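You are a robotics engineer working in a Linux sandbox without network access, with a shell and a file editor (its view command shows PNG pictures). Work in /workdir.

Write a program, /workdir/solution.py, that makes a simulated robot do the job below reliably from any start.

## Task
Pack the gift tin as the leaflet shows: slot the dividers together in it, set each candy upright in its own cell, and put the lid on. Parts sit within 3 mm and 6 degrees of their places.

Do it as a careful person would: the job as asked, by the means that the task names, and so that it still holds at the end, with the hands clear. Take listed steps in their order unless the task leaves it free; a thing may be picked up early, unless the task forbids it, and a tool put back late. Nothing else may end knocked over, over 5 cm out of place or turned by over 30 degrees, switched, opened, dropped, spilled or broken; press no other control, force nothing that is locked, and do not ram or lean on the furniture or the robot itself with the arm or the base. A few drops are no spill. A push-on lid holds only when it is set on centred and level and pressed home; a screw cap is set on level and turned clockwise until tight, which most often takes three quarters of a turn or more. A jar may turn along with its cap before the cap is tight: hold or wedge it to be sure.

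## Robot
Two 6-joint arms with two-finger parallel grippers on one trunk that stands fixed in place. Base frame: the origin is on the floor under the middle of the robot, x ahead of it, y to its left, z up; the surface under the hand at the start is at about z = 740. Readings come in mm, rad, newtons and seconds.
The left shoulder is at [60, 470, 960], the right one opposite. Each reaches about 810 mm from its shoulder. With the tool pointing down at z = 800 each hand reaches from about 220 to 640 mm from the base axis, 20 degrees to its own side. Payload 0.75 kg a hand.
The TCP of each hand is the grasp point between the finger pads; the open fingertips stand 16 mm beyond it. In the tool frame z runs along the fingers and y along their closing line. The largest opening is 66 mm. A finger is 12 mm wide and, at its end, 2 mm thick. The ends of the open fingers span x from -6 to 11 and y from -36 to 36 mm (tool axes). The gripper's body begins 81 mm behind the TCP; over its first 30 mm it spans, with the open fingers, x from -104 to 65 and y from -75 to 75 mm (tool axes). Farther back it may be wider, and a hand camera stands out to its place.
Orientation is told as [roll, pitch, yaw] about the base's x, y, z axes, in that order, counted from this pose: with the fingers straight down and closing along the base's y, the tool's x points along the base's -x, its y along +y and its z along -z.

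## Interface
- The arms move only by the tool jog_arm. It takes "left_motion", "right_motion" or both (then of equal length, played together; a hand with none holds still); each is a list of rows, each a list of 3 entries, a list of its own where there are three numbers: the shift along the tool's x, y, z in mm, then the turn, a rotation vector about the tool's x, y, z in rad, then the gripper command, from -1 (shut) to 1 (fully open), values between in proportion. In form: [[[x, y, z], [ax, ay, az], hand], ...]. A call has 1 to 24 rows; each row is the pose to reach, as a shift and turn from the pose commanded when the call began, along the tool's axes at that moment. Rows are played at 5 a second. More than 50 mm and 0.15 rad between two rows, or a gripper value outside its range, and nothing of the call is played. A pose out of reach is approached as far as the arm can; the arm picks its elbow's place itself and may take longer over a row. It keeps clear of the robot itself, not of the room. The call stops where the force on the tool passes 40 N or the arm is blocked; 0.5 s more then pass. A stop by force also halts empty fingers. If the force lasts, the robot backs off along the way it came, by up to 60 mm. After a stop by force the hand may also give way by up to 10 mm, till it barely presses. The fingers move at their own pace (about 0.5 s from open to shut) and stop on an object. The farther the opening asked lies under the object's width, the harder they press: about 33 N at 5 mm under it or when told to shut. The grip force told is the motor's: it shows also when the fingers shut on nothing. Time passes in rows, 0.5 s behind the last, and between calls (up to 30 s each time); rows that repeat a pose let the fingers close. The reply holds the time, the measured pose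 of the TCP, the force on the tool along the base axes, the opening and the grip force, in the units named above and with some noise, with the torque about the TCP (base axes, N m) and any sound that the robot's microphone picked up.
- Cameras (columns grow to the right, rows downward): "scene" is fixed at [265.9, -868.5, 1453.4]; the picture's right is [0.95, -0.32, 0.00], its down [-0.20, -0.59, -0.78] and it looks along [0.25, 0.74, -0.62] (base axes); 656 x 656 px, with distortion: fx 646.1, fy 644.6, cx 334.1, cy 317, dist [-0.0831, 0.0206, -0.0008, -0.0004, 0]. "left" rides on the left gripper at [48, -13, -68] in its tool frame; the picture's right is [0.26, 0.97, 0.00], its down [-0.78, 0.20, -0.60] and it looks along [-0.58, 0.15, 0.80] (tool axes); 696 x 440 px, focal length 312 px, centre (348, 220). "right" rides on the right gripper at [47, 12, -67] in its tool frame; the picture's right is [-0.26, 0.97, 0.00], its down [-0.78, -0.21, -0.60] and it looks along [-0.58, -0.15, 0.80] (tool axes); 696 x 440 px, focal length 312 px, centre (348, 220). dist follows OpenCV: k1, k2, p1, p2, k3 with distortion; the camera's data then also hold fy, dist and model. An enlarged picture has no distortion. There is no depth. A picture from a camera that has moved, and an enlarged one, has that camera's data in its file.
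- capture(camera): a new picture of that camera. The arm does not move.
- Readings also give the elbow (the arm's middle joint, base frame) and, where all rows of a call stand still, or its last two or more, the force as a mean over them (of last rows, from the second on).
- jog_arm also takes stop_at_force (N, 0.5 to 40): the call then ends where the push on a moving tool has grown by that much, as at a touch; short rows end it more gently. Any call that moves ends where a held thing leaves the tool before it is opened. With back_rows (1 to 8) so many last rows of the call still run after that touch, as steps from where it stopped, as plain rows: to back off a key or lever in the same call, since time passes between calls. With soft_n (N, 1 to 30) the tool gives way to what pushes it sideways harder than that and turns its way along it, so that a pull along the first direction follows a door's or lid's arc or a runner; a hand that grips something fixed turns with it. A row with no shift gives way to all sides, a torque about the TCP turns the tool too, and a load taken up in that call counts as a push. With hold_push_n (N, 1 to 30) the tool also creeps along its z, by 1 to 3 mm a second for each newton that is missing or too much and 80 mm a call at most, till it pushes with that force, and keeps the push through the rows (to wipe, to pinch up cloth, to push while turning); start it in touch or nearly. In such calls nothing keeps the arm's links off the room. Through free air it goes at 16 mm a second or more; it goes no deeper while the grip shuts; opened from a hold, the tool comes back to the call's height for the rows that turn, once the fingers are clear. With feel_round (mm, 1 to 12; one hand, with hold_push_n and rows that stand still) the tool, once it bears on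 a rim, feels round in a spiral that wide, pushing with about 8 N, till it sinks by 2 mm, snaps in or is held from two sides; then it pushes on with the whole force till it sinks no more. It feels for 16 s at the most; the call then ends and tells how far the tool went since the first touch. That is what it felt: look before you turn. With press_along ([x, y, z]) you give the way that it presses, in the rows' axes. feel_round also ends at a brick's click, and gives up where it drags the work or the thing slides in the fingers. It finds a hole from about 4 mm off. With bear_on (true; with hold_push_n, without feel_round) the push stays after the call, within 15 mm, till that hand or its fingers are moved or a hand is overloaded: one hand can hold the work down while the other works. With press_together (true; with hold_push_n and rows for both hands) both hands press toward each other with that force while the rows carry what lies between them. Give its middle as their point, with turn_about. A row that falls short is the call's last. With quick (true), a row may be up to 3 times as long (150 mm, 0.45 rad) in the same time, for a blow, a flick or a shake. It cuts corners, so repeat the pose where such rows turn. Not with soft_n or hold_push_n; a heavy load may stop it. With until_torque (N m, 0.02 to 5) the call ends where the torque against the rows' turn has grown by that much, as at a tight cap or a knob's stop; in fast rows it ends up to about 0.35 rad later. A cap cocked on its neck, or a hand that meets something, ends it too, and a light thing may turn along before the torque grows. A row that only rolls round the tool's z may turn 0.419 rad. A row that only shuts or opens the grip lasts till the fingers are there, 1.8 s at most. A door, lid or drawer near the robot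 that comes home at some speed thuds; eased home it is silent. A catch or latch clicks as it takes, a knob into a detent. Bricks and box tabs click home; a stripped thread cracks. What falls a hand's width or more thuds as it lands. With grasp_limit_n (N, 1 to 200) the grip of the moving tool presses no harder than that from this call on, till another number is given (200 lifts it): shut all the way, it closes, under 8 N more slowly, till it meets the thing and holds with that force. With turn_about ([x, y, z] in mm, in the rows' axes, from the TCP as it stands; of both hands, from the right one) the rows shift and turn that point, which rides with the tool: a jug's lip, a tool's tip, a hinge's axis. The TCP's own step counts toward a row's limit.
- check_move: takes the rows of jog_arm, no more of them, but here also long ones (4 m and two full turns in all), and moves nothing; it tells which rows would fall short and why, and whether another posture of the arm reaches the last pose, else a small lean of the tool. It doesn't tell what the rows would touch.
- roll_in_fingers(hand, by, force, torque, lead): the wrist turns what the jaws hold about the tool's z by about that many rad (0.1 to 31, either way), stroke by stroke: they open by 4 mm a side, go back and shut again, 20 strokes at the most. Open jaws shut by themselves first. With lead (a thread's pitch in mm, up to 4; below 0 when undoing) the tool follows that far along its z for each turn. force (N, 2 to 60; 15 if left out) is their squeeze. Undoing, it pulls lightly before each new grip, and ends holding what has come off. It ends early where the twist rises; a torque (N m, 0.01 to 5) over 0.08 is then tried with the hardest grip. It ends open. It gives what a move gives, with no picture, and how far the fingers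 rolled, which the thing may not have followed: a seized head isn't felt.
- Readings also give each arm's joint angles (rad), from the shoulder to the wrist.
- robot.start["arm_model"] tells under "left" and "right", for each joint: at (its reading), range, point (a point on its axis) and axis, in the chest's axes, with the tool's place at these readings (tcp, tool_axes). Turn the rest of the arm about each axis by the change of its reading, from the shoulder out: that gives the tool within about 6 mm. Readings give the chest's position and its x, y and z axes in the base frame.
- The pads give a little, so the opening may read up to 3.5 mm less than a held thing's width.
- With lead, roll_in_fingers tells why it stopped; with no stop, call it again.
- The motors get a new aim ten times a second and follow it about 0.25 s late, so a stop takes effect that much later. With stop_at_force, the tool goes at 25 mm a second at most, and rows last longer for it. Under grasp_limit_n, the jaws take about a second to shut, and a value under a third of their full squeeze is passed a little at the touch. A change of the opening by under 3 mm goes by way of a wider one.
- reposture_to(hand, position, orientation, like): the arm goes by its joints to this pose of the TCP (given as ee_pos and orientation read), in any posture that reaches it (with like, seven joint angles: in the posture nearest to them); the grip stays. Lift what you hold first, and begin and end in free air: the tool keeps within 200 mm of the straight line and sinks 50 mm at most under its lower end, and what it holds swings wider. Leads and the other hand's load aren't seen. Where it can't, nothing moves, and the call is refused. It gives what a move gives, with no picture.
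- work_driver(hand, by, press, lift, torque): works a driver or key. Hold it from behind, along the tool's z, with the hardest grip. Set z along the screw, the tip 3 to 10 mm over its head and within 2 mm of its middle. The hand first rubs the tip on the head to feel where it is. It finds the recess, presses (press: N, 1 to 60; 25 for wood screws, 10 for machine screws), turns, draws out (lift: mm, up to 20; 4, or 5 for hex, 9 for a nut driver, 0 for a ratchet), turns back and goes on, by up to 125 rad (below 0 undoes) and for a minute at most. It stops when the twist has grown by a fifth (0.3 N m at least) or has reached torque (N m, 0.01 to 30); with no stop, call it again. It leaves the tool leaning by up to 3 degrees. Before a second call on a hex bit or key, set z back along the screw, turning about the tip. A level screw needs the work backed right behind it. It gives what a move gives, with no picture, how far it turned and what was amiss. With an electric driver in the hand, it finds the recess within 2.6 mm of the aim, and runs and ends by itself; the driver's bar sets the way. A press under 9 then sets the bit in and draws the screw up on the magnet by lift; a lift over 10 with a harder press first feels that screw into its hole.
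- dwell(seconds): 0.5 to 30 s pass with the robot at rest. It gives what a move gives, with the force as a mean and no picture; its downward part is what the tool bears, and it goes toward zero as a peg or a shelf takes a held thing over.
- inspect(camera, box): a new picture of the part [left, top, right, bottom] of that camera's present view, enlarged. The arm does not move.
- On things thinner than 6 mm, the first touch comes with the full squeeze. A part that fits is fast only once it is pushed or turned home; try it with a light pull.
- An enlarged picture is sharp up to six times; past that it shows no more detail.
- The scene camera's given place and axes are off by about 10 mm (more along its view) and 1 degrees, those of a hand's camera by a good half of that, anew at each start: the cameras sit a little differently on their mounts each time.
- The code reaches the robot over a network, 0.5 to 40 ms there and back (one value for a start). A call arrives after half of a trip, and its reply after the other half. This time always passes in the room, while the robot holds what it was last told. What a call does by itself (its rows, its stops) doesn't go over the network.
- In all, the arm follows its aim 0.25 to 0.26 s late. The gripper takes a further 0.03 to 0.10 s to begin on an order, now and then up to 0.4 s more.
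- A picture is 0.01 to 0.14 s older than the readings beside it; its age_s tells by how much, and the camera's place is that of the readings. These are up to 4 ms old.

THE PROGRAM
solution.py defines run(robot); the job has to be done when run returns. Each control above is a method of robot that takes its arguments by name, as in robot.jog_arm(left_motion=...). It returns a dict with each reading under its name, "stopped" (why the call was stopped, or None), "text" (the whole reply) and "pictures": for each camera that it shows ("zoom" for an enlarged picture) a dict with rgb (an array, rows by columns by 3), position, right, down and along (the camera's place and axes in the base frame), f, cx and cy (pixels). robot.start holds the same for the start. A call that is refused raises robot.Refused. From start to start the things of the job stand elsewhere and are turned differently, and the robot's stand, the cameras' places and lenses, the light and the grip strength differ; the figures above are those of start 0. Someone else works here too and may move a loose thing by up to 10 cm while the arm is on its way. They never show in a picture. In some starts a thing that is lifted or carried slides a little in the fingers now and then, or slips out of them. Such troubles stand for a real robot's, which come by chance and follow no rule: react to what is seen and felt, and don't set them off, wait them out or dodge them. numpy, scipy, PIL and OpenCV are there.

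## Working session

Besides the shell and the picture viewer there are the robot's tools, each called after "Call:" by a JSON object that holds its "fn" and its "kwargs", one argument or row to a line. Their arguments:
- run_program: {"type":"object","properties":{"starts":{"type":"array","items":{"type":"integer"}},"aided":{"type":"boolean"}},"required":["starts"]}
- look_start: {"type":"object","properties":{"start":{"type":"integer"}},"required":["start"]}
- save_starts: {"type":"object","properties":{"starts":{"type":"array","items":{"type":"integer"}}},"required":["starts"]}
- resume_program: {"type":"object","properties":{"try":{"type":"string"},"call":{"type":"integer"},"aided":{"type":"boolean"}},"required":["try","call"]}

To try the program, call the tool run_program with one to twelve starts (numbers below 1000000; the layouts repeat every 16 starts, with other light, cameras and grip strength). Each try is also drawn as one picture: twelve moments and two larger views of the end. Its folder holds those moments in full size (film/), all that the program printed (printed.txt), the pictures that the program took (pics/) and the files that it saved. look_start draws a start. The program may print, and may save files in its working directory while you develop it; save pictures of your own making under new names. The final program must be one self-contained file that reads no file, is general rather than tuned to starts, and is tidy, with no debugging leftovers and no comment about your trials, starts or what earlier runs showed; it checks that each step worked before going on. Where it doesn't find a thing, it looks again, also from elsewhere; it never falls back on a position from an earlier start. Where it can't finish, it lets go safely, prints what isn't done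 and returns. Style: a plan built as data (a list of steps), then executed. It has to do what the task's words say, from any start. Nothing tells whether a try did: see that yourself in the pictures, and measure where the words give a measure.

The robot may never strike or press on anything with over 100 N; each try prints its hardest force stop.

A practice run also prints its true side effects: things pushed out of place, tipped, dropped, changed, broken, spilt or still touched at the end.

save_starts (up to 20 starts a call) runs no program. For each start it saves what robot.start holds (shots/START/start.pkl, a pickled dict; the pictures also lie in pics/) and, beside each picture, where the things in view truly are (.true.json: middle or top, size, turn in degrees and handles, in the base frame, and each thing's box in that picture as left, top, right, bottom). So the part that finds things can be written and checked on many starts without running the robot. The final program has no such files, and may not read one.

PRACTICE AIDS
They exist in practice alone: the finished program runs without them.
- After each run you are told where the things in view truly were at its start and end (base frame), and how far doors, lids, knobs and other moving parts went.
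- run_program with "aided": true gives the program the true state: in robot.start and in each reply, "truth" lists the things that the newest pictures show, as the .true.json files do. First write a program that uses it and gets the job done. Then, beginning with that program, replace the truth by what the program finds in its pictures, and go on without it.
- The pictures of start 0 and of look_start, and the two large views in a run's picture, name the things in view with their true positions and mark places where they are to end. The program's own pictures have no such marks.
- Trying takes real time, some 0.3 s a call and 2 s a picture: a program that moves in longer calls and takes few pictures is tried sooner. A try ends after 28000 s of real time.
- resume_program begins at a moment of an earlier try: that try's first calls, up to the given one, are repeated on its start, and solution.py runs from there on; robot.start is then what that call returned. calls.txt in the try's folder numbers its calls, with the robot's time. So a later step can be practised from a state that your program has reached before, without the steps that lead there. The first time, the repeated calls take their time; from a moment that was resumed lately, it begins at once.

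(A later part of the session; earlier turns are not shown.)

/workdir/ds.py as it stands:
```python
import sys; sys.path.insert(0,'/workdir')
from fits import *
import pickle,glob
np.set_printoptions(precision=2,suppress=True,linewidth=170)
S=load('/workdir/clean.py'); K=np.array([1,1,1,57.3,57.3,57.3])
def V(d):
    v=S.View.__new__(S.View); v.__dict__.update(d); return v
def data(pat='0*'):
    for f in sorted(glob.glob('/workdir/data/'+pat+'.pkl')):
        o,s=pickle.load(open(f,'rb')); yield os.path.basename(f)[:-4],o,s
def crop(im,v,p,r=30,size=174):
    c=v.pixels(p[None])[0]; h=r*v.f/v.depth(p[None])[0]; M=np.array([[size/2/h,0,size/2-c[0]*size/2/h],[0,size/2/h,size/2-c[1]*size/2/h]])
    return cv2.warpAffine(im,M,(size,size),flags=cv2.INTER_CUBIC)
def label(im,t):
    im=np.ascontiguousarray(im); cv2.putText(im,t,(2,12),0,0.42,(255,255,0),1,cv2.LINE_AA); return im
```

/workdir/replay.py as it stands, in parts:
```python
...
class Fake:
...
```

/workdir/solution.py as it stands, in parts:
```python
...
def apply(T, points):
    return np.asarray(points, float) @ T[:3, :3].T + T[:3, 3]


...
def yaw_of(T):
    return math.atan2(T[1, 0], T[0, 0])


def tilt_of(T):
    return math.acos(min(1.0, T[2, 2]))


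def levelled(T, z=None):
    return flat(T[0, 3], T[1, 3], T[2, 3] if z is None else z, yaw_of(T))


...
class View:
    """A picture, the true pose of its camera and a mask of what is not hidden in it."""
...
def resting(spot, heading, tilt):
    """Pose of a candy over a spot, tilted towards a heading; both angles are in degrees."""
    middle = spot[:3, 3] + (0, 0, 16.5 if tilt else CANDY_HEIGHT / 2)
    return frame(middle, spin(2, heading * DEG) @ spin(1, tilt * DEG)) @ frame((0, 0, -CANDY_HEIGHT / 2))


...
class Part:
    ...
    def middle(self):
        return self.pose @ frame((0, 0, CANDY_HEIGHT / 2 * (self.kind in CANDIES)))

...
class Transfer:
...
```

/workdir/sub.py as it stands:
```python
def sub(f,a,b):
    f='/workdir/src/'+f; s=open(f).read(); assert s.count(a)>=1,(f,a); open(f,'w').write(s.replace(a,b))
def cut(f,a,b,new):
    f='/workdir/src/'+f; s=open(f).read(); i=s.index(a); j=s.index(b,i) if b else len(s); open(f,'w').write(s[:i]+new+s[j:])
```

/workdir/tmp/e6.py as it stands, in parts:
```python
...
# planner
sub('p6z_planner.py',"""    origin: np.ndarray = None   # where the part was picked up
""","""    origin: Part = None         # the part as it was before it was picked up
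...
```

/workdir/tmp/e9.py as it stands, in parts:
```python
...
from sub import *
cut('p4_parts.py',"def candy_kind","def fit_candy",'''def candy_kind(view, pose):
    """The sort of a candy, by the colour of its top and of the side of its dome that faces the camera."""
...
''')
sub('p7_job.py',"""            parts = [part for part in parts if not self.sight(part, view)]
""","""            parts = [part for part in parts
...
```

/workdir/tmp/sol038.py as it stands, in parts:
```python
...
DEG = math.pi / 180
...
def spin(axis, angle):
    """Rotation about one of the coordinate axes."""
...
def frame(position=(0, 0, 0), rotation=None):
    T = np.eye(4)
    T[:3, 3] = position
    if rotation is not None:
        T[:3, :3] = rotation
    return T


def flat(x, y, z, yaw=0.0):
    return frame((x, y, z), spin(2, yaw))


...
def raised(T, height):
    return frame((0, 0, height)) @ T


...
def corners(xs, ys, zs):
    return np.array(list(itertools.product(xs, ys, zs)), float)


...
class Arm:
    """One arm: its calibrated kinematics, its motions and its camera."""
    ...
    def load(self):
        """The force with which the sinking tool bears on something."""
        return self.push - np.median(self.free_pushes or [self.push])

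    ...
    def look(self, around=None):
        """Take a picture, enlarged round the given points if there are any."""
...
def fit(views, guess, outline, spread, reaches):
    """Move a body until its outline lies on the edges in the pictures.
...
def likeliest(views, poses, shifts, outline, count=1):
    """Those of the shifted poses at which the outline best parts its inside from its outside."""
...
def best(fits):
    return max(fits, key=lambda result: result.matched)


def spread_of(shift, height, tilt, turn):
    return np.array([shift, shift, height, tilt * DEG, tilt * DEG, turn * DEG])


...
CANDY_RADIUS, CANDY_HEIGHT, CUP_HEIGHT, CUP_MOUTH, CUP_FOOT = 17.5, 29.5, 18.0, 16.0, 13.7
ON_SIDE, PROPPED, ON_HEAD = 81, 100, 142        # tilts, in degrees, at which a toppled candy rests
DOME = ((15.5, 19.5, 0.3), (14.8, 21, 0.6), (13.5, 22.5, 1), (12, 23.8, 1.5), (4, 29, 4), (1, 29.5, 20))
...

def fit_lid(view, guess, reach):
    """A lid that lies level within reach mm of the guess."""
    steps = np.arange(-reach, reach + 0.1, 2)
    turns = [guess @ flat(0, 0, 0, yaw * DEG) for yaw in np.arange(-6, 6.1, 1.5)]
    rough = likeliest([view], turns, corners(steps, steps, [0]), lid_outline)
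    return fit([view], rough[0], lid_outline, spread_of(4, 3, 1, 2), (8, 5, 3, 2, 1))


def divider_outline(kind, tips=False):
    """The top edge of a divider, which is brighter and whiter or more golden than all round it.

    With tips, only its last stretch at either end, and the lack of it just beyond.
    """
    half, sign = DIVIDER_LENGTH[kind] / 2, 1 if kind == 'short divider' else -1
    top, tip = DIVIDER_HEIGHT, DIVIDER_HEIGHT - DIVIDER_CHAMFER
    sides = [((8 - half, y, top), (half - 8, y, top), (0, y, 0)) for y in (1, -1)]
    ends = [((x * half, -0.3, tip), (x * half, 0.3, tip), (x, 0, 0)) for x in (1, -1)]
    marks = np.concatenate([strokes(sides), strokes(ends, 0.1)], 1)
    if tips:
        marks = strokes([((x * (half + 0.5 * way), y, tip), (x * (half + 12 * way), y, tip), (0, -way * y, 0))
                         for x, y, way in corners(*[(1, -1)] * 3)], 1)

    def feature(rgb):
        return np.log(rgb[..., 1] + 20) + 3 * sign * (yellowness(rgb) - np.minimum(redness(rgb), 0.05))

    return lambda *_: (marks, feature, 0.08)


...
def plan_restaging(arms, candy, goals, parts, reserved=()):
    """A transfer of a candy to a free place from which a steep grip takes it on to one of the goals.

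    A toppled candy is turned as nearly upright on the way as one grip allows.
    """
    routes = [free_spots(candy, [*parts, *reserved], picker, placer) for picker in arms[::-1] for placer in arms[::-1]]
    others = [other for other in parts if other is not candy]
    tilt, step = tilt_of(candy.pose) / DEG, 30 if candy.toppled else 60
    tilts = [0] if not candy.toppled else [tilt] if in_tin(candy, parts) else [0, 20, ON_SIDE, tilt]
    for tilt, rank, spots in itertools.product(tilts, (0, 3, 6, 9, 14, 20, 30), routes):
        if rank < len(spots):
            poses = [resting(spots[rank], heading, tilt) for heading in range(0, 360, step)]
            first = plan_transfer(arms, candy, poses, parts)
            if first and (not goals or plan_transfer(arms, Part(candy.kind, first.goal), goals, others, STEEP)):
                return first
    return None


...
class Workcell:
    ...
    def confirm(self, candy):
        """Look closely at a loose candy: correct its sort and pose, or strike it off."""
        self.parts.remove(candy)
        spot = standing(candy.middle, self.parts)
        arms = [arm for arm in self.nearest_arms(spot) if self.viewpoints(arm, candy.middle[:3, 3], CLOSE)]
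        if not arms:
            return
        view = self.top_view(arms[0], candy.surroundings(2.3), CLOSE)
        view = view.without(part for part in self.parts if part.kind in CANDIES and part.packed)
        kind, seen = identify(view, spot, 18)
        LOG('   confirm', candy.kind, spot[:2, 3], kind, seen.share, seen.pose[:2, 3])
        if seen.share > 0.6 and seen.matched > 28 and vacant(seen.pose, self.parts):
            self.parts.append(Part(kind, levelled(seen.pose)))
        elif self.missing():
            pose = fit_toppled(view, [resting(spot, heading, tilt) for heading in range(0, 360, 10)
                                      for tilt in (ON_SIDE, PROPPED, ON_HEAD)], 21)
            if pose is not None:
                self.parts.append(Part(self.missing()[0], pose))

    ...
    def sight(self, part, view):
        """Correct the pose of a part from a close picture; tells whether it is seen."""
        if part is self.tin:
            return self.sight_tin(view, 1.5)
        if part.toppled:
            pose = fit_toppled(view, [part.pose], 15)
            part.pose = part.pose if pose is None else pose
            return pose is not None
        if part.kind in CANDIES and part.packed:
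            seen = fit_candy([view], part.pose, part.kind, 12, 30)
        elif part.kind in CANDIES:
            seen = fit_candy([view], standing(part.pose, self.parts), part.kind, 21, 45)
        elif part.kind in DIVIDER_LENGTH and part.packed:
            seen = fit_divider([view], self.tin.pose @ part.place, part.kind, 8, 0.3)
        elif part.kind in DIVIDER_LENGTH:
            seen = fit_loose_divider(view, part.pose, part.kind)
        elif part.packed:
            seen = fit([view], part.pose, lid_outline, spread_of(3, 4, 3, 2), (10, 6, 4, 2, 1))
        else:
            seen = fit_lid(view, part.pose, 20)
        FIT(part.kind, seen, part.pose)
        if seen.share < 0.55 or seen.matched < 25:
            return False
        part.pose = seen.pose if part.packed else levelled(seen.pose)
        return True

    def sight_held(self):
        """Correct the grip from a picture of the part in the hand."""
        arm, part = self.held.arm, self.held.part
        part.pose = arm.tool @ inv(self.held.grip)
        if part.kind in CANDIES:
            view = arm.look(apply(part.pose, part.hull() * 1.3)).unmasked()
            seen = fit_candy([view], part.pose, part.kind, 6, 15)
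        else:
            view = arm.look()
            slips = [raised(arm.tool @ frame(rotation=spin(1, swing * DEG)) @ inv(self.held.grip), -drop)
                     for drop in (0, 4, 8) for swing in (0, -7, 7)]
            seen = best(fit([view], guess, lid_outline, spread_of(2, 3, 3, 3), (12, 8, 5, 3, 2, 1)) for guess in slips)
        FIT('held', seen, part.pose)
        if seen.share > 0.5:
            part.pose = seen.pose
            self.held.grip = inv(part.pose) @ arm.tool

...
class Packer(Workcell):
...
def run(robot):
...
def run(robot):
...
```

View /workdir/tmp/a.png

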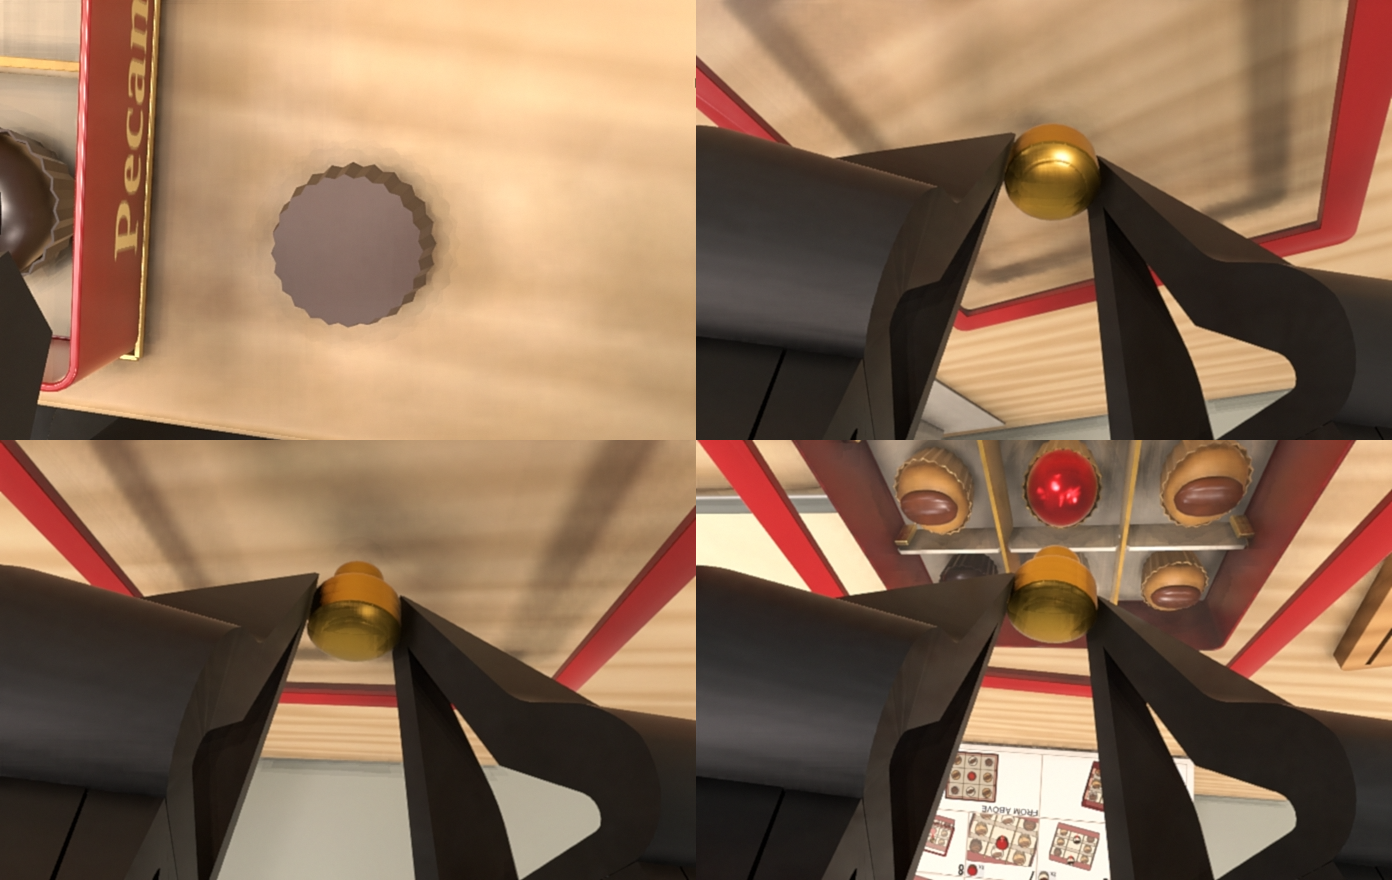

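```bash
cd /workdir && cp -r src src_bak_0930 && cat > tmp/ed1.py <<'EOF'
import sys; sys.path.insert(0,'/workdir')
from sub import *
# lid: wider searches
cut('p4_parts.py',"def fit_lid(","def divider_outline(",'''def fit_lid(view, guess, reach, tilt):
    """A lid that lies within reach mm of the guess, tilted by about so many degrees at most."""
    steps = np.arange(-reach, reach + 0.1, 2)
    turns = [guess @ flat(0, 0, 0, yaw * DEG) for yaw in np.arange(-15, 15.1, 1.5)]
    rough = likeliest([view], turns, corners(steps, steps, [0]), lid_outline)
    return best(fit([view], pose, lid_outline, spread_of(4, 3 + tilt, tilt, 2), (10, 6, 4, 2, 1))
                for pose in (guess, *rough))


''')
sub('p7_job.py',"""        elif part.packed:
            seen = fit([view], part.pose, lid_outline, spread_of(3, 4, 3, 2), (10, 6, 4, 2, 1))
        else:
            seen = fit_lid(view, part.pose, 20)
""","""        else:
            seen = fit_lid(view, part.pose, 30, 3 if part.packed else 1)
""")
sub('p7_job.py',"""            slips = [raised(arm.tool @ frame(rotation=spin(1, swing * DEG)) @ inv(self.held.grip), -drop)
                     for drop in (0, 4, 8) for swing in (0, -7, 7)]
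""","""            slips = [arm.tool @ frame(rotation=spin(1, swing * DEG)) @ inv(self.held.grip) @ flat(0, 0, -drop, yaw * DEG)
                     for drop, swing, yaw in corners((0, 4, 8), (0, -7, 7), (0, -6, 6, -12, 12))]
""")
sub('p4_parts.py',"ON_SIDE, PROPPED, ON_HEAD = 81, 100, 142        # tilts, in degrees, at which a toppled candy rests","RESTING_TILTS = (81, 100, 142, 180)     # of a toppled candy, in degrees: on its side, ..., on its head")
sub('p7_job.py',"(ON_SIDE, PROPPED, ON_HEAD)","RESTING_TILTS")
sub('p6z_planner.py',"[0, 20, ON_SIDE, tilt]","[0, 20, RESTING_TILTS[0], tilt]")
EOF
python tmp/ed1.py && python build.py dev_run.py dbg.py && cat > tmp/ld1.py <<'EOF'
import sys; sys.path.insert(0,'/workdir')
from ds import *
import io,contextlib,time
from replay import Fake,Done
inv=np.linalg.inv
def go(run,stop):
    O=load('/workdir/tmp/sol038.py'); rows=[]; sh=O.Packer.sight_held; si=O.Packer.sight; ft=O.fit_toppled; look=O.Arm.look; last={}
    def lk(a,*x): last['v']=look(a,*x); return last['v']
    def tr(): return [t for t in O.REC.truth if 'lid' in t['name']]
    def sight_held(s):
        h=s.held; g=h.grip.copy(); sh(s)
        if h.part.kind=='lid': rows.append(('held',O.REC.n,last['v'].__dict__,h.arm.tool,g,tr()))
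    def sight(s,p,v):
        if p.kind=='lid': rows.append(('lid',O.REC.n,v.__dict__,p.pose.copy(),p.packed,tr()))
        return si(s,p,v)
    def fit_toppled(v,g,r):
        if O.REC.n==876: rows.append(('top',O.REC.n,v.__dict__,g[0]))
        return ft(v,g,r)
    O.Packer.sight_held=sight_held; O.Packer.sight=sight; O.Arm.look=lk; O.fit_toppled=fit_toppled
    os.chdir('/tmp/rp')
    try:
        with contextlib.redirect_stdout(io.StringIO()): O.run(Fake('/workdir/runs/'+run,stop))
    except Done: pass
    pickle.dump(rows,open(f'/workdir/tmp/ld_{run}.pkl','wb')); print(run,len(rows))
go(sys.argv[1],int(sys.argv[2]))
EOF
export OMP_NUM_THREADS=1 OPENBLAS_NUM_THREADS=1; mkdir -p /tmp/rp; python tmp/ld1.py 038_start94 1600 & (python tmp/ld1.py 038_start97 880; python tmp/ld1.py 038_start95 1100); wait
```

```text
038_start97 1
038_start94 17
038_start95 5
```

```bash
cd /workdir && cat > tmp/ld2.py <<'EOF'
import sys; sys.path.insert(0,'/workdir')
from ds import *
import time
S=load('/workdir/solution.py'); inv=np.linalg.inv; ims=[]
def V(d):
    v=S.View.__new__(S.View); v.__dict__.update(d); return v
for run in('038_start94','038_start95','038_start97'):
    for r in pickle.load(open(f'/workdir/tmp/ld_{run}.pkl','rb')):
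        v=V(r[2]); t0=time.time()
        if r[0]=='held':
            class A: tool=r[3]; look=lambda: v
            class P: held=S.Transfer(0,A,S.Part('lid',np.eye(4)),r[4],None,0)
            box=[]; S.FIT=lambda w,s,g:box.append(s); S.Packer.sight_held(P); s=box[0]
        elif r[0]=='lid':
            g=r[3]
            if run[-2:]=='94' and r[1]>1400: g=S.flat(345,10,S.TABLE+42,S.yaw_of(g)); r=(*r[:4],True,r[5])
            s=S.fit_lid(v,g,30,3 if r[4] else 1)
        else:
            S.LOG=print; spot=S.levelled(r[3]@S.frame((0,0,14.75)),740); p=S.fit_toppled(v,[S.resting(spot,h,t) for h in range(0,360,10) for t in S.RESTING_TILTS],21); print(p is not None and S.Part('praline',p).middle[:3,3]); continue
        t=r[5][0] if r[5] else None
        print(run[-2:],r[0],r[1],s.matched,'%.2f'%s.share,'mid',S.apply(s.pose,(0,0,19)),'yaw %.1f tilt %.1f'%(S.yaw_of(s.pose)/S.DEG%180,S.tilt_of(s.pose)/S.DEG),'| true',t and (t['centre'],t['yaw']%180,t['tilt']),'%.1fs'%(time.time()-t0))
EOF
python tmp/ld2.py
```

```text
94 lid 1071 206 0.95 mid [616.87 384.75 758.95] yaw 87.1 tilt 0.5 | true ([601.0, 393.0, 759.0], 88.0, 0) 0.7s
94 held 1083 68 0.86 mid [614.83 384.68 781.34] yaw 86.8 tilt 0.8 | true ([599.0, 393.0, 781.0], 88.0, 1) 1.5s
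94 lid 1159 211 0.93 mid [615.63 384.68 759.14] yaw 84.5 tilt 0.4 | true ([601.0, 393.0, 759.0], 85.0, 0) 0.7s
94 lid 1243 210 0.91 mid [665.87 357.98 759.18] yaw 85.7 tilt 0.4 | true ([650.0, 366.0, 759.0], 86.0, 0) 0.7s
94 held 1254 69 0.88 mid [663.96 358.59 781.91] yaw 85.8 tilt 0.4 | true ([648.0, 366.0, 781.0], 87.0, 0) 1.7s
94 held 1259 83 0.97 mid [358.76  -5.67 820.91] yaw 83.8 tilt 0.6 | true ([349.0, 0.0, 819.0], 84.0, 0) 1.6s
94 held 1282 86 0.96 mid [361.12  -7.23 802.49] yaw 83.5 tilt 0.3 | true ([352.0, -2.0, 801.0], 84.0, 0) 1.6s
94 held 1284 85 0.93 mid [359.14  -5.62 845.6 ] yaw 82.9 tilt 1.9 | true ([350.0, 1.0, 844.0], 84.0, 2) 1.6s
94 held 1288 89 0.98 mid [359.69  -7.44 824.8 ] yaw 83.5 tilt 1.7 | true ([350.0, -2.0, 823.0], 84.0, 2) 1.7s
94 held 1310 94 0.99 mid [361.    -7.58 802.91] yaw 83.0 tilt 0.2 | true ([352.0, -2.0, 801.0], 84.0, 0) 1.7s
94 held 1312 88 0.91 mid [359.56  -6.25 847.74] yaw 83.2 tilt 0.3 | true ([351.0, 0.0, 846.0], 84.0, 0) 1.8s
94 held 1316 93 0.96 mid [359.29  -8.03 824.3 ] yaw 83.4 tilt 0.9 | true ([350.0, -2.0, 822.0], 84.0, 1) 1.8s
94 held 1338 96 0.98 mid [363.91  -8.87 802.94] yaw 83.7 tilt 0.3 | true ([355.0, -3.0, 801.0], 84.0, 0) 1.7s
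94 held 1340 86 0.89 mid [362.38  -6.59 848.78] yaw 84.0 tilt 0.5 | true ([354.0, 0.0, 847.0], 84.0, 0) 2.3s
94 lid 1417 69 0.43 mid [359.   -12.52 801.04] yaw 173.6 tilt 0.5 | true ([358.0, 1.0, 801.0], 84.0, 0) 1.0s
94 lid 1504 135 0.90 mid [367.77  -5.04 800.55] yaw 83.2 tilt 0.3 | true ([358.0, 1.0, 801.0], 84.0, 0) 0.9s
94 lid 1591 68 0.41 mid [357.17  -9.35 802.05] yaw 172.2 tilt 0.6 | true ([358.0, 1.0, 801.0], 84.0, 0) 0.9s
95 lid 1013 174 0.83 mid [652.29 399.06 759.44] yaw 170.6 tilt 0.2 | true ([647.0, 397.0, 759.0], 171.0, 0) 0.9s
95 held 1025 95 0.86 mid [650.03 399.06 780.46] yaw 170.8 tilt 0.5 | true ([644.0, 398.0, 778.0], 171.0, 0) 2.3s
95 held 1030 99 0.90 mid [348.9   48.33 825.4 ] yaw 178.5 tilt 0.2 | true ([351.0, 48.0, 825.0], 178.0, 1) 2.3s
95 held 1054 97 0.88 mid [347.48  47.81 790.38] yaw 178.7 tilt 0.6 | true ([349.0, 48.0, 790.0], 179.0, 0) 2.3s
95 lid 1063 145 0.73 mid [347.3   48.61 789.18] yaw 178.5 tilt 0.8 | true ([349.0, 49.0, 790.0], 179.0, 0) 0.9s
   toppled 0.6 False
False
```

```bash
cd /workdir && ls && wc -l src/*.py && cat build.py && cat src/p1_geometry.py src/p2_arm.py
```

```text
__pycache__
build.py
clean.py
data
dbg.py
dev.py
dev_run.py
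ds.py
fits.py
kin0.py
lib0.py
notes.sh
pics
place.py
replay.py
runs
shots
solution.py
src
src_bak_0100
src_bak_0230
src_bak_0440
src_bak_0650
src_bak_0930
start0
sub.py
tmp
tools.py
vis0.py
   131 src/p1_geometry.py
   297 src/p2_arm.py
   254 src/p3_vision.py
   281 src/p4_parts.py
    81 src/p5_calibration.py
   207 src/p6_world.py
   127 src/p6z_planner.py
   340 src/p7_job.py
   358 src/p8_job.py
  2076 total
import sys,glob,os
os.chdir('/workdir')
src=''.join(open(f).read() for f in sorted(glob.glob('src/p*.py')))
open('clean.py','w').write(src.rstrip()+'\n')
tail=''.join(open(f).read()+'\n' for f in sys.argv[1:])
open('solution.py','w').write(src.rstrip()+'\n'+('\n\n'+tail if tail else ''))
"""Pack the gift tin: slot the dividers, set the nine candies, press the lid on.

The joint readings of these arms are some degrees off, so each arm first calibrates itself from
pictures of the tin.  Every part is then measured again just before it is gripped, in the hand
and after it is set down.  Lengths are in mm and angles in rad; a pose is a 4 x 4 matrix.
"""
import copy
import functools
import itertools
import math
from dataclasses import dataclass, field

import cv2
import numpy as np
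from numpy.linalg import inv, norm

DEG = math.pi / 180
TABLE = 740.0
HALF_TURN = np.diag([-1.0, -1.0, 1.0, 1.0])


class Trouble(Exception):
    """An action did not come out as planned."""


class TinMissing(Trouble):
    """The tin is not where it was last seen."""


# ---------------------------------------------------------------------------------- geometry

def rotv(vector):
    return cv2.Rodrigues(np.asarray(vector, float))[0]


def spin(axis, angle):
    """Rotation about one of the coordinate axes."""
    i, j = (axis + 1) % 3, (axis + 2) % 3
    R = np.eye(3)
    R[i, i] = R[j, j] = math.cos(angle)
    R[j, i] = math.sin(angle)
    R[i, j] = -R[j, i]
    return R


def frame(position=(0, 0, 0), rotation=None):
    T = np.eye(4)
    T[:3, 3] = position
    if rotation is not None:
        T[:3, :3] = rotation
    return T


def flat(x, y, z, yaw=0.0):
    return frame((x, y, z), spin(2, yaw))


def nudge(motion):
    """Pose from a shift and a rotation vector; twist is its inverse."""
    return frame(motion[:3], rotv(motion[3:]))


def twist(T):
    return np.r_[T[:3, 3], cv2.Rodrigues(T[:3, :3])[0].ravel()]


def gap(A, B):
    """Shift and turn that lead from B to A, along the base axes."""
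    return twist(frame(A[:3, 3] - B[:3, 3], A[:3, :3] @ B[:3, :3].T))


def blend(A, B, share):
    step = gap(B, A) * share
    return frame(A[:3, 3] + step[:3], rotv(step[3:]) @ A[:3, :3])


def apply(T, points):
    return np.asarray(points, float) @ T[:3, :3].T + T[:3, 3]


def unit(vectors):
    return vectors / (norm(vectors, axis=-1, keepdims=True) + 1e-12)


def yaw_of(T):
    return math.atan2(T[1, 0], T[0, 0])


def tilt_of(T):
    return math.acos(min(1.0, T[2, 2]))


def levelled(T, z=None):
    return flat(T[0, 3], T[1, 3], T[2, 3] if z is None else z, yaw_of(T))


def raised(T, height):
    return frame((0, 0, height)) @ T


def apart(A, B):
    """Horizontal distance of two poses."""
    return norm(A[:2, 3] - B[:2, 3])


def outside(a, b):
    """Signed distance from the corner of the region where both a and b are negative."""
    return np.hypot(np.maximum(a, 0), np.maximum(b, 0)) + np.minimum(np.maximum(a, b), 0)


def corners(xs, ys, zs):
    return np.array(list(itertools.product(xs, ys, zs)), float)


def spokes(degrees, heading=0.0):
    """Level unit vectors at these angles from a heading."""
    angles = heading + np.array(degrees) * DEG
    return np.column_stack([np.cos(angles), np.sin(angles), 0 * angles])


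def pointing_down(yaw, lean=0.0, sway=0.0):
    """Tool axes: fingers down and leaning towards the heading yaw, the camera behind them."""
    return spin(2, yaw) @ spin(1, -lean) @ spin(0, sway) @ np.diag([-1.0, 1.0, -1.0])


def slopes(function, x, steps):
    """Value and Jacobian of a function by forward differences."""
    value = function(x)
    return value, np.column_stack([(function(x + d) - value) / d.sum() for d in np.diag(steps)])


# -------------------------------------------------------------------------------------- arms

UPPER_ARM, ELBOW_OFFSET, FOREARM, HAND = 300.0, 60.0, 300.0, 200.5
FLANGE = np.array([[0, 0, 1.0], [0, 1, 0], [-1, 0, 0]])
JOINT_LOW = np.array([-2.9, -0.9, 0.42, -1.45, 0.1, -2.93])
JOINT_HIGH = np.array([2.9, 1.21, 2.75, 1.45, 2.1, 2.93])
FULL_OPENING = 66.0
TIP = 17.5      # how far the fingertips stand beyond the tool point
BEAM = (200.0, 845.0)       # front and top of the beam that carries both arms

# Calibration: joint offsets, sag of shoulder and elbow, base shift, link lengths, camera mount.
CALIBRATION_SPREAD = np.r_[[2.5 * DEG] * 6, [0.5 * DEG] * 2, [4.0] * 3, [1.5] * 2,
                           [8.0] * 3, [0.7 * DEG] * 3]
POSE_STEPS = np.array([0.01] * 3 + [1e-4] * 3)

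# Cross-sections of a finger: tool z, least and greatest x, inner and outer face from the pad.
FINGER = np.array([[TIP, -4.5, 5.7, 0, 2], [-10, -14.5, 11.5, 0, 14.2], [-35, -23.5, 17, 3, 22],
                   [-45, -30, 25, 4, 29], [-62, -30, 25, 4, 29]])


def finger_points(opening, sign, levels):
    x0, x1, y0, y1 = (np.interp(-levels, -FINGER[:, 0], FINGER[:, k]) for k in range(1, 5))
    return np.vstack([np.column_stack([x, sign * (opening / 2 + y), levels])
                      for x in (x0, (x0 + x1) / 2, x1) for y in (y0, y1)])


@functools.cache
def hand_points(opening):
    """Points on the fingers, the camera and the gripper's body, in the tool frame."""
    levels = np.r_[np.arange(TIP, -22, -2.5), -28, -35, -45, -62]
    return np.vstack([finger_points(opening, 1, levels), finger_points(opening, -1, levels),
                      [(x, y, z) for x, z in ((40, -66), (58, -58), (72, -76)) for y in (-27, 0, 27)],
                      corners(np.linspace(-104, 65, 6), np.linspace(-75, 75, 5), (-81, -150))])


def forward(q, stretch=(0, 0)):
    """Tool pose relative to the shoulder."""
    R = spin(2, q[0]) @ spin(1, q[1])
    elbow = R @ (ELBOW_OFFSET, 0, UPPER_ARM + stretch[0])
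    R = R @ spin(1, q[2] - math.pi / 2)
    wrist = elbow + R[:, 0] * (FOREARM + stretch[1])
    R = R @ spin(0, q[3]) @ spin(1, q[4]) @ spin(0, q[5]) @ FLANGE
    return frame(wrist + R[:, 2] * HAND, R)


def inverse(T, stretch=(0, 0)):
    """Joint angles, elbow up, for a tool pose relative to the shoulder; stretched if too far."""
    x, y, z = T[:3, 3] - HAND * T[:3, 2]
    upper, fore = math.hypot(ELBOW_OFFSET, UPPER_ARM + stretch[0]), FOREARM + stretch[1]
    crook = math.atan2(ELBOW_OFFSET, UPPER_ARM + stretch[0])
    span = min(max(math.sqrt(x * x + y * y + z * z), 50), upper + fore - 1e-6)
    waist = math.atan2(y, x)
    shoulder = (math.atan2(math.hypot(x, y), z) - crook
                - math.acos((upper ** 2 + span ** 2 - fore ** 2) / (2 * upper * span)))
    elbow = crook + math.pi - math.acos((upper ** 2 + fore ** 2 - span ** 2) / (2 * upper * fore))
    M = (spin(2, waist) @ spin(1, shoulder + elbow - math.pi / 2)).T @ T[:3, :3] @ FLANGE.T
    return np.array([waist, shoulder, elbow, math.atan2(M[1, 0], -M[2, 0]),
                     math.acos(min(1.0, M[0, 0])), math.atan2(M[0, 1], M[0, 2])])


def deflection(q, calibration):
    """How far the joints truly stand from their readings."""
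    elbow, wrist = math.sin(q[1] + 0.2), math.sin(q[1] + q[2])
    sag = calibration[6:8] * (elbow + 0.6 * wrist, wrist)
    return calibration[:6] + (0, sag[0], sag[1], 0, 0, 0)


def lag(q, sense):
    """How far the joints trail their command, by their weight and by friction in this sense."""
    reach = norm(apply(forward(q), (0, 0, -HAND))[:2]) / 100
    sag, friction = np.array([[0, -5.7 - 4 * reach, -5.5, 0, 0, 0], [2, 4 + 3 * reach, 4, 1.5, 1.5, 2]])
    return (sag + sense * friction) / 1000


class Arm:
    """One arm: its calibrated kinematics, its motions and its camera."""

    def __init__(self, robot, side):
        start = robot.start
        self.robot, self.side = robot, side
        shoulder = np.add(start['arm_model'][side]['point'][1], np.round(start['chest position']))
        self.base = frame(shoulder)
        self.calibration = np.zeros(len(CALIBRATION_SPREAD))
        self.opening = FULL_OPENING
        self.sense, self.free_pushes = 1, []    # of the elbow, and force readings, on the way down
        self.snags = []     # tool poses at which a grip has failed
        self.read(start)
        self.command = forward(self.q)      # in the robot's own terms, relative to the shoulder
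        self.mount = inv(self.base @ forward(self.q)) @ camera_pose(start['pictures'][side])

    def read(self, reply):
        roll, pitch, yaw = reply[self.side + '_orientation']
        axes = spin(2, yaw) @ spin(1, pitch) @ spin(0, roll) @ pointing_down(0)
        self.q = inverse(inv(self.base) @ frame(reply[self.side + '_ee_pos'], axes))
        self.width, self.push = reply[self.side + '_gripper_width'], reply[self.side + '_wrist_force'][2]

    # kinematics

    def tool_at(self, q, calibration=None):
        c = self.calibration if calibration is None else calibration
        return frame(c[8:11]) @ self.base @ forward(q + deflection(q, c), c[11:13])

    def camera_mount(self, calibration=None):
        return self.mount @ nudge((self.calibration if calibration is None else calibration)[13:])

    def camera_at(self, q, calibration=None):
        return self.tool_at(q, calibration) @ self.camera_mount(calibration)

    @property
    def tool(self):
        return self.tool_at(self.q)

    def joints(self, T):
        """The readings at which the tool truly has this pose."""
        c = self.calibration
        q = true = inverse(frame(-c[8:11] - self.base[:3, 3]) @ T, c[11:13])
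        for _ in range(2):
            q = true - deflection(q, c)
        return q

    def slack(self, T):
        """Distance of a pose from the joints' limits and the beam; below zero if out of reach."""
        q = self.joints(T)
        slack = min((q - JOINT_LOW).min(), (JOINT_HIGH - q).min())
        if slack > 0 and T[0, 3] < BEAM[0] + 200:
            x, _, z = apply(self.base @ forward(q), hand_points(FULL_OPENING)).T
            slack = min(slack, (outside(x - BEAM[0] + 50, z - BEAM[1] + 45).min() - 55) / 100)
        return slack

    def bearing(self, point):
        return math.atan2(point[1] - self.base[1, 3], point[0] - self.base[0, 3])

    # motions

    def play(self, commands, **options):
        """Send commanded poses as rows, at the present opening."""
        poses = [self.command]
        for T in commands:
            last, step = poses[-1], gap(T, poses[-1])
            count = math.ceil(max(norm(step[:3]) / 48, norm(step[3:]) / 0.145, 0.5))
            poses += [blend(last, T, k / count) for k in range(1, count + 1)]
        grip = 2 * self.opening / FULL_OPENING - 1
        for k in range(0, len(poses) - 1, 24):
            steps = [twist(inv(poses[k]) @ T).tolist() for T in poses[k + 1:k + 25]]
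            rows = [[step[:3], step[3:], grip] for step in steps]
            reply = self.robot.jog_arm(**{self.side + '_motion': rows}, **options)
            self.read(reply)
            if reply['stopped'] or 'out of reach' in reply['text']:
                self.command = forward(self.q)
                raise Trouble(f'the {self.side} arm stopped: {reply["stopped"] or "out of reach"}')
            self.command = poses[k + len(rows)]

    def anchor(self):
        """Replace the unknown command that holds the arm at the start by a known one."""
        position = (self.base @ forward(self.q))[:3, 3] + (0, 0, 15)
        self.read(self.robot.reposture_to(hand=self.side, position=position.tolist(), orientation=[0, 0, 0],
                                          like=list(self.robot.start[self.side + '_joint angles'])))
        self.command = inv(self.base) @ frame(position, pointing_down(0))

    def follow(self, path):
        """Go through joint positions, leading each joint by its lag."""
        sense, commands = np.zeros(6), []
        for last, q in zip([self.q] + path, path):
            sense = np.where(abs(q - last) > 0.0005, np.sign(q - last), sense)
            commands.append(forward(q + lag(q, sense)))
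        self.play(commands + commands[-1:])

    def through(self, poses, step=32.0):
        """Move the tool along straight lines from pose to pose, by at most step mm a row."""
        path = []
        for start, end in zip([self.tool] + poses, poses):
            way = gap(end, start)
            count = math.ceil(max(norm(way[:3]) / step, norm(way[3:]) / 0.13, 0.5))
            path += [self.joints(blend(start, end, k / count)) for k in range(1, count + 1)]
        self.follow([np.clip(q, JOINT_LOW, JOINT_HIGH) for q in path])

    def aim(self, T, tolerance):
        """Come down on a pose, each joint from the same side, till the axes are within tolerance."""
        target = T
        for _ in range(8):
            q = self.joints(target)
            above = self.joints(raised(target, 8)) + np.array([1, -1, 0, 1, 0, 1]) * 0.008
            self.follow([above, above, (above + q) / 2, q])
            error = gap(T, self.tool)
            SETTLE('aim', error)
            if norm(error[3:] * (0.6, 0.6, 1)) < tolerance and norm(error[:3]) < 4:
                return
            target = frame(target[:3, 3] + 0.6 * error[:3], rotv(0.6 * error[3:]) @ target[:3, :3])

    def shift(self, way, rolls=(0, 0), **options):
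        """Shift the command by a vector and roll it to these angles; other turns unsettle the arm."""
        step = forward(self.joints(frame(way) @ self.tool))[:3, 3] - forward(self.q)[:3, 3]
        self.play([frame(step) @ self.command @ flat(0, 0, 0, roll * DEG) for roll in rolls], **options)

    def arc(self, T):
        """How far the tool goes outwards for each mm that it sinks while the elbow keeps still."""
        wrist = apply(inv(self.base) @ T, (0, 0, -HAND))
        return wrist[2] / norm(wrist[:2])

    def poise(self, T, height, tolerance):
        """Stand over a pose, ready to glide down on it, a little to the side that glide corrects."""
        above = raised(T, height)
        self.sense, self.free_pushes = (1 if self.arc(above) > 0 else -1), []
        outward = spin(2, self.bearing(T[:3, 3]))[:, 0]
        self.aim(frame(self.sense * outward) @ above, tolerance)

    def glide(self, T, force=3.0, stage=6.0):
        """Sink to a position in short stages, each of which makes up for the drift of the last.

        No stage turns the elbow back, for its friction would throw the tool off.  Tells whether
        the tool got there; if it meets something, it bears on it with about this force.
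        """
        axes, shortfall = spin(2, self.bearing(T[:3, 3])), 0
        while shortfall < 2 * force:
            height, error = self.tool[2, 3], (T[:3, 3] - self.tool[:3, 3]) @ axes
            SETTLE('glide', gap(T, self.tool), self.push)
            if error[2] > -0.8:
                return True
            drop = 1.5 if shortfall > 0.5 or self.load > 1.5 else np.clip(-0.4 * error[2], 2, stage)
            out, across = np.clip(0.6 * error[:2] * (abs(error[:2]) > 0.25), -1.5, 1.5)
            arc = self.arc(self.tool)
            self.shift(axes @ (np.clip(out, *sorted((arc * drop, (arc - 0.25 * self.sense) * drop))), across, -drop))
            shortfall = max(0, shortfall + 0.7 * drop - (height - self.tool[2, 3]))
            if len(self.free_pushes) < 3:
                self.free_pushes.append(self.push)
            elif self.load > force:
                break
        SETTLE('touch', gap(T, self.tool), self.push)
        return False

    def trim(self, T, tolerance=0.6, onward=True):
        """Bring the tool straight over a pose by the wrist, which sticks less than the shoulder.

        The shoulder is eased meanwhile; it is loaded again if the tool is to go onward.
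        """
        axes = spin(2, self.bearing(T[:3, 3]))
        slack = np.array([0, 0.008, 0, 0, 0, 0])
        for k in range(7):
            error = gap(T, self.tool)
            SETTLE('trim', error)
            if k == 6 or (norm(error[:2]) < tolerance and abs(error[5]) < tolerance / 100):
                break
            if k == 0:
                self.play([forward(inverse(self.command) - slack)] * 2)
                error = gap(T, self.tool)
            out, across, _ = 0.8 * error[:3] @ axes
            wrist = apply(self.command, (0, 0, -HAND))
            swing = frame(wrist + across * axes[:, 1], rotv(-axes[:, 1] * out / HAND)) @ frame(-wrist)
            self.play([swing @ self.command @ flat(0, 0, 0, 0.8 * error[5] * self.tool[2, 2])] * 2)
        if k and onward:
            self.play([forward(inverse(self.command) + slack)] * 2)
            SETTLE('trimmed', gap(T, self.tool))

    @property
    def load(self):
        """The force with which the sinking tool bears on something."""
        return self.push - np.median(self.free_pushes or [self.push])

    def rise(self, height):
        """Go straight up, taking up the joints' friction first."""
        self.through([raised(self.tool, 1.5), raised(self.tool, 4), raised(self.tool, height)], 10)

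    def set_opening(self, opening, **options):
        self.opening = opening
        self.play([self.command] * 2, **options)

    # camera

    def view(self, picture, tool, width):
        """The view that a picture gives from a tool pose, with the fingers masked out."""
        view = View(picture, tool @ self.camera_mount(), self.q)
        for sign, k in itertools.product((1, -1), range(len(FINGER) - 1)):
            levels = np.linspace(FINGER[k, 0], FINGER[k + 1, 0], 5)
            view.hide(apply(tool, finger_points(width, sign, levels)), margin=1.5)
        return view

    def sees(self, poses, points):
        """For each tool pose, the shares of these points that are in the picture and in clear view."""
        view, shares = self.view(self.robot.start['pictures'][self.side], np.eye(4), self.opening or self.width), []
        for T in poses:
            eye, pixels = (T @ view.pose)[:3, 3], view.pixels(apply(inv(T), points))
            sinking = (eye[2] - points[:, 2]) / np.maximum(points[:, 0] - eye[0], 1)
            inside = (abs(pixels - view.centre) < 0.89 * view.centre).all(1)
            inside &= (eye[0] > BEAM[0]) | (eye[2] - sinking * (BEAM[0] - eye[0]) > BEAM[1] + 10)
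            shares.append((inside.mean(), (inside & view.shows(pixels[None])[0]).mean()))
        return np.reshape(shares, (-1, 2)).T

    def look(self, around=None):
        """Take a picture, enlarged round the given points if there are any."""
        if around is None:
            picture = self.robot.capture(camera=self.side)['pictures'][self.side]
        else:
            box = zoom_box(self.robot.start['pictures'][self.side], apply(inv(self.camera_at(self.q)), around))
            picture = self.robot.inspect(camera=self.side, box=box)['pictures']['zoom']
        return self.view(picture, self.tool, self.width)
```

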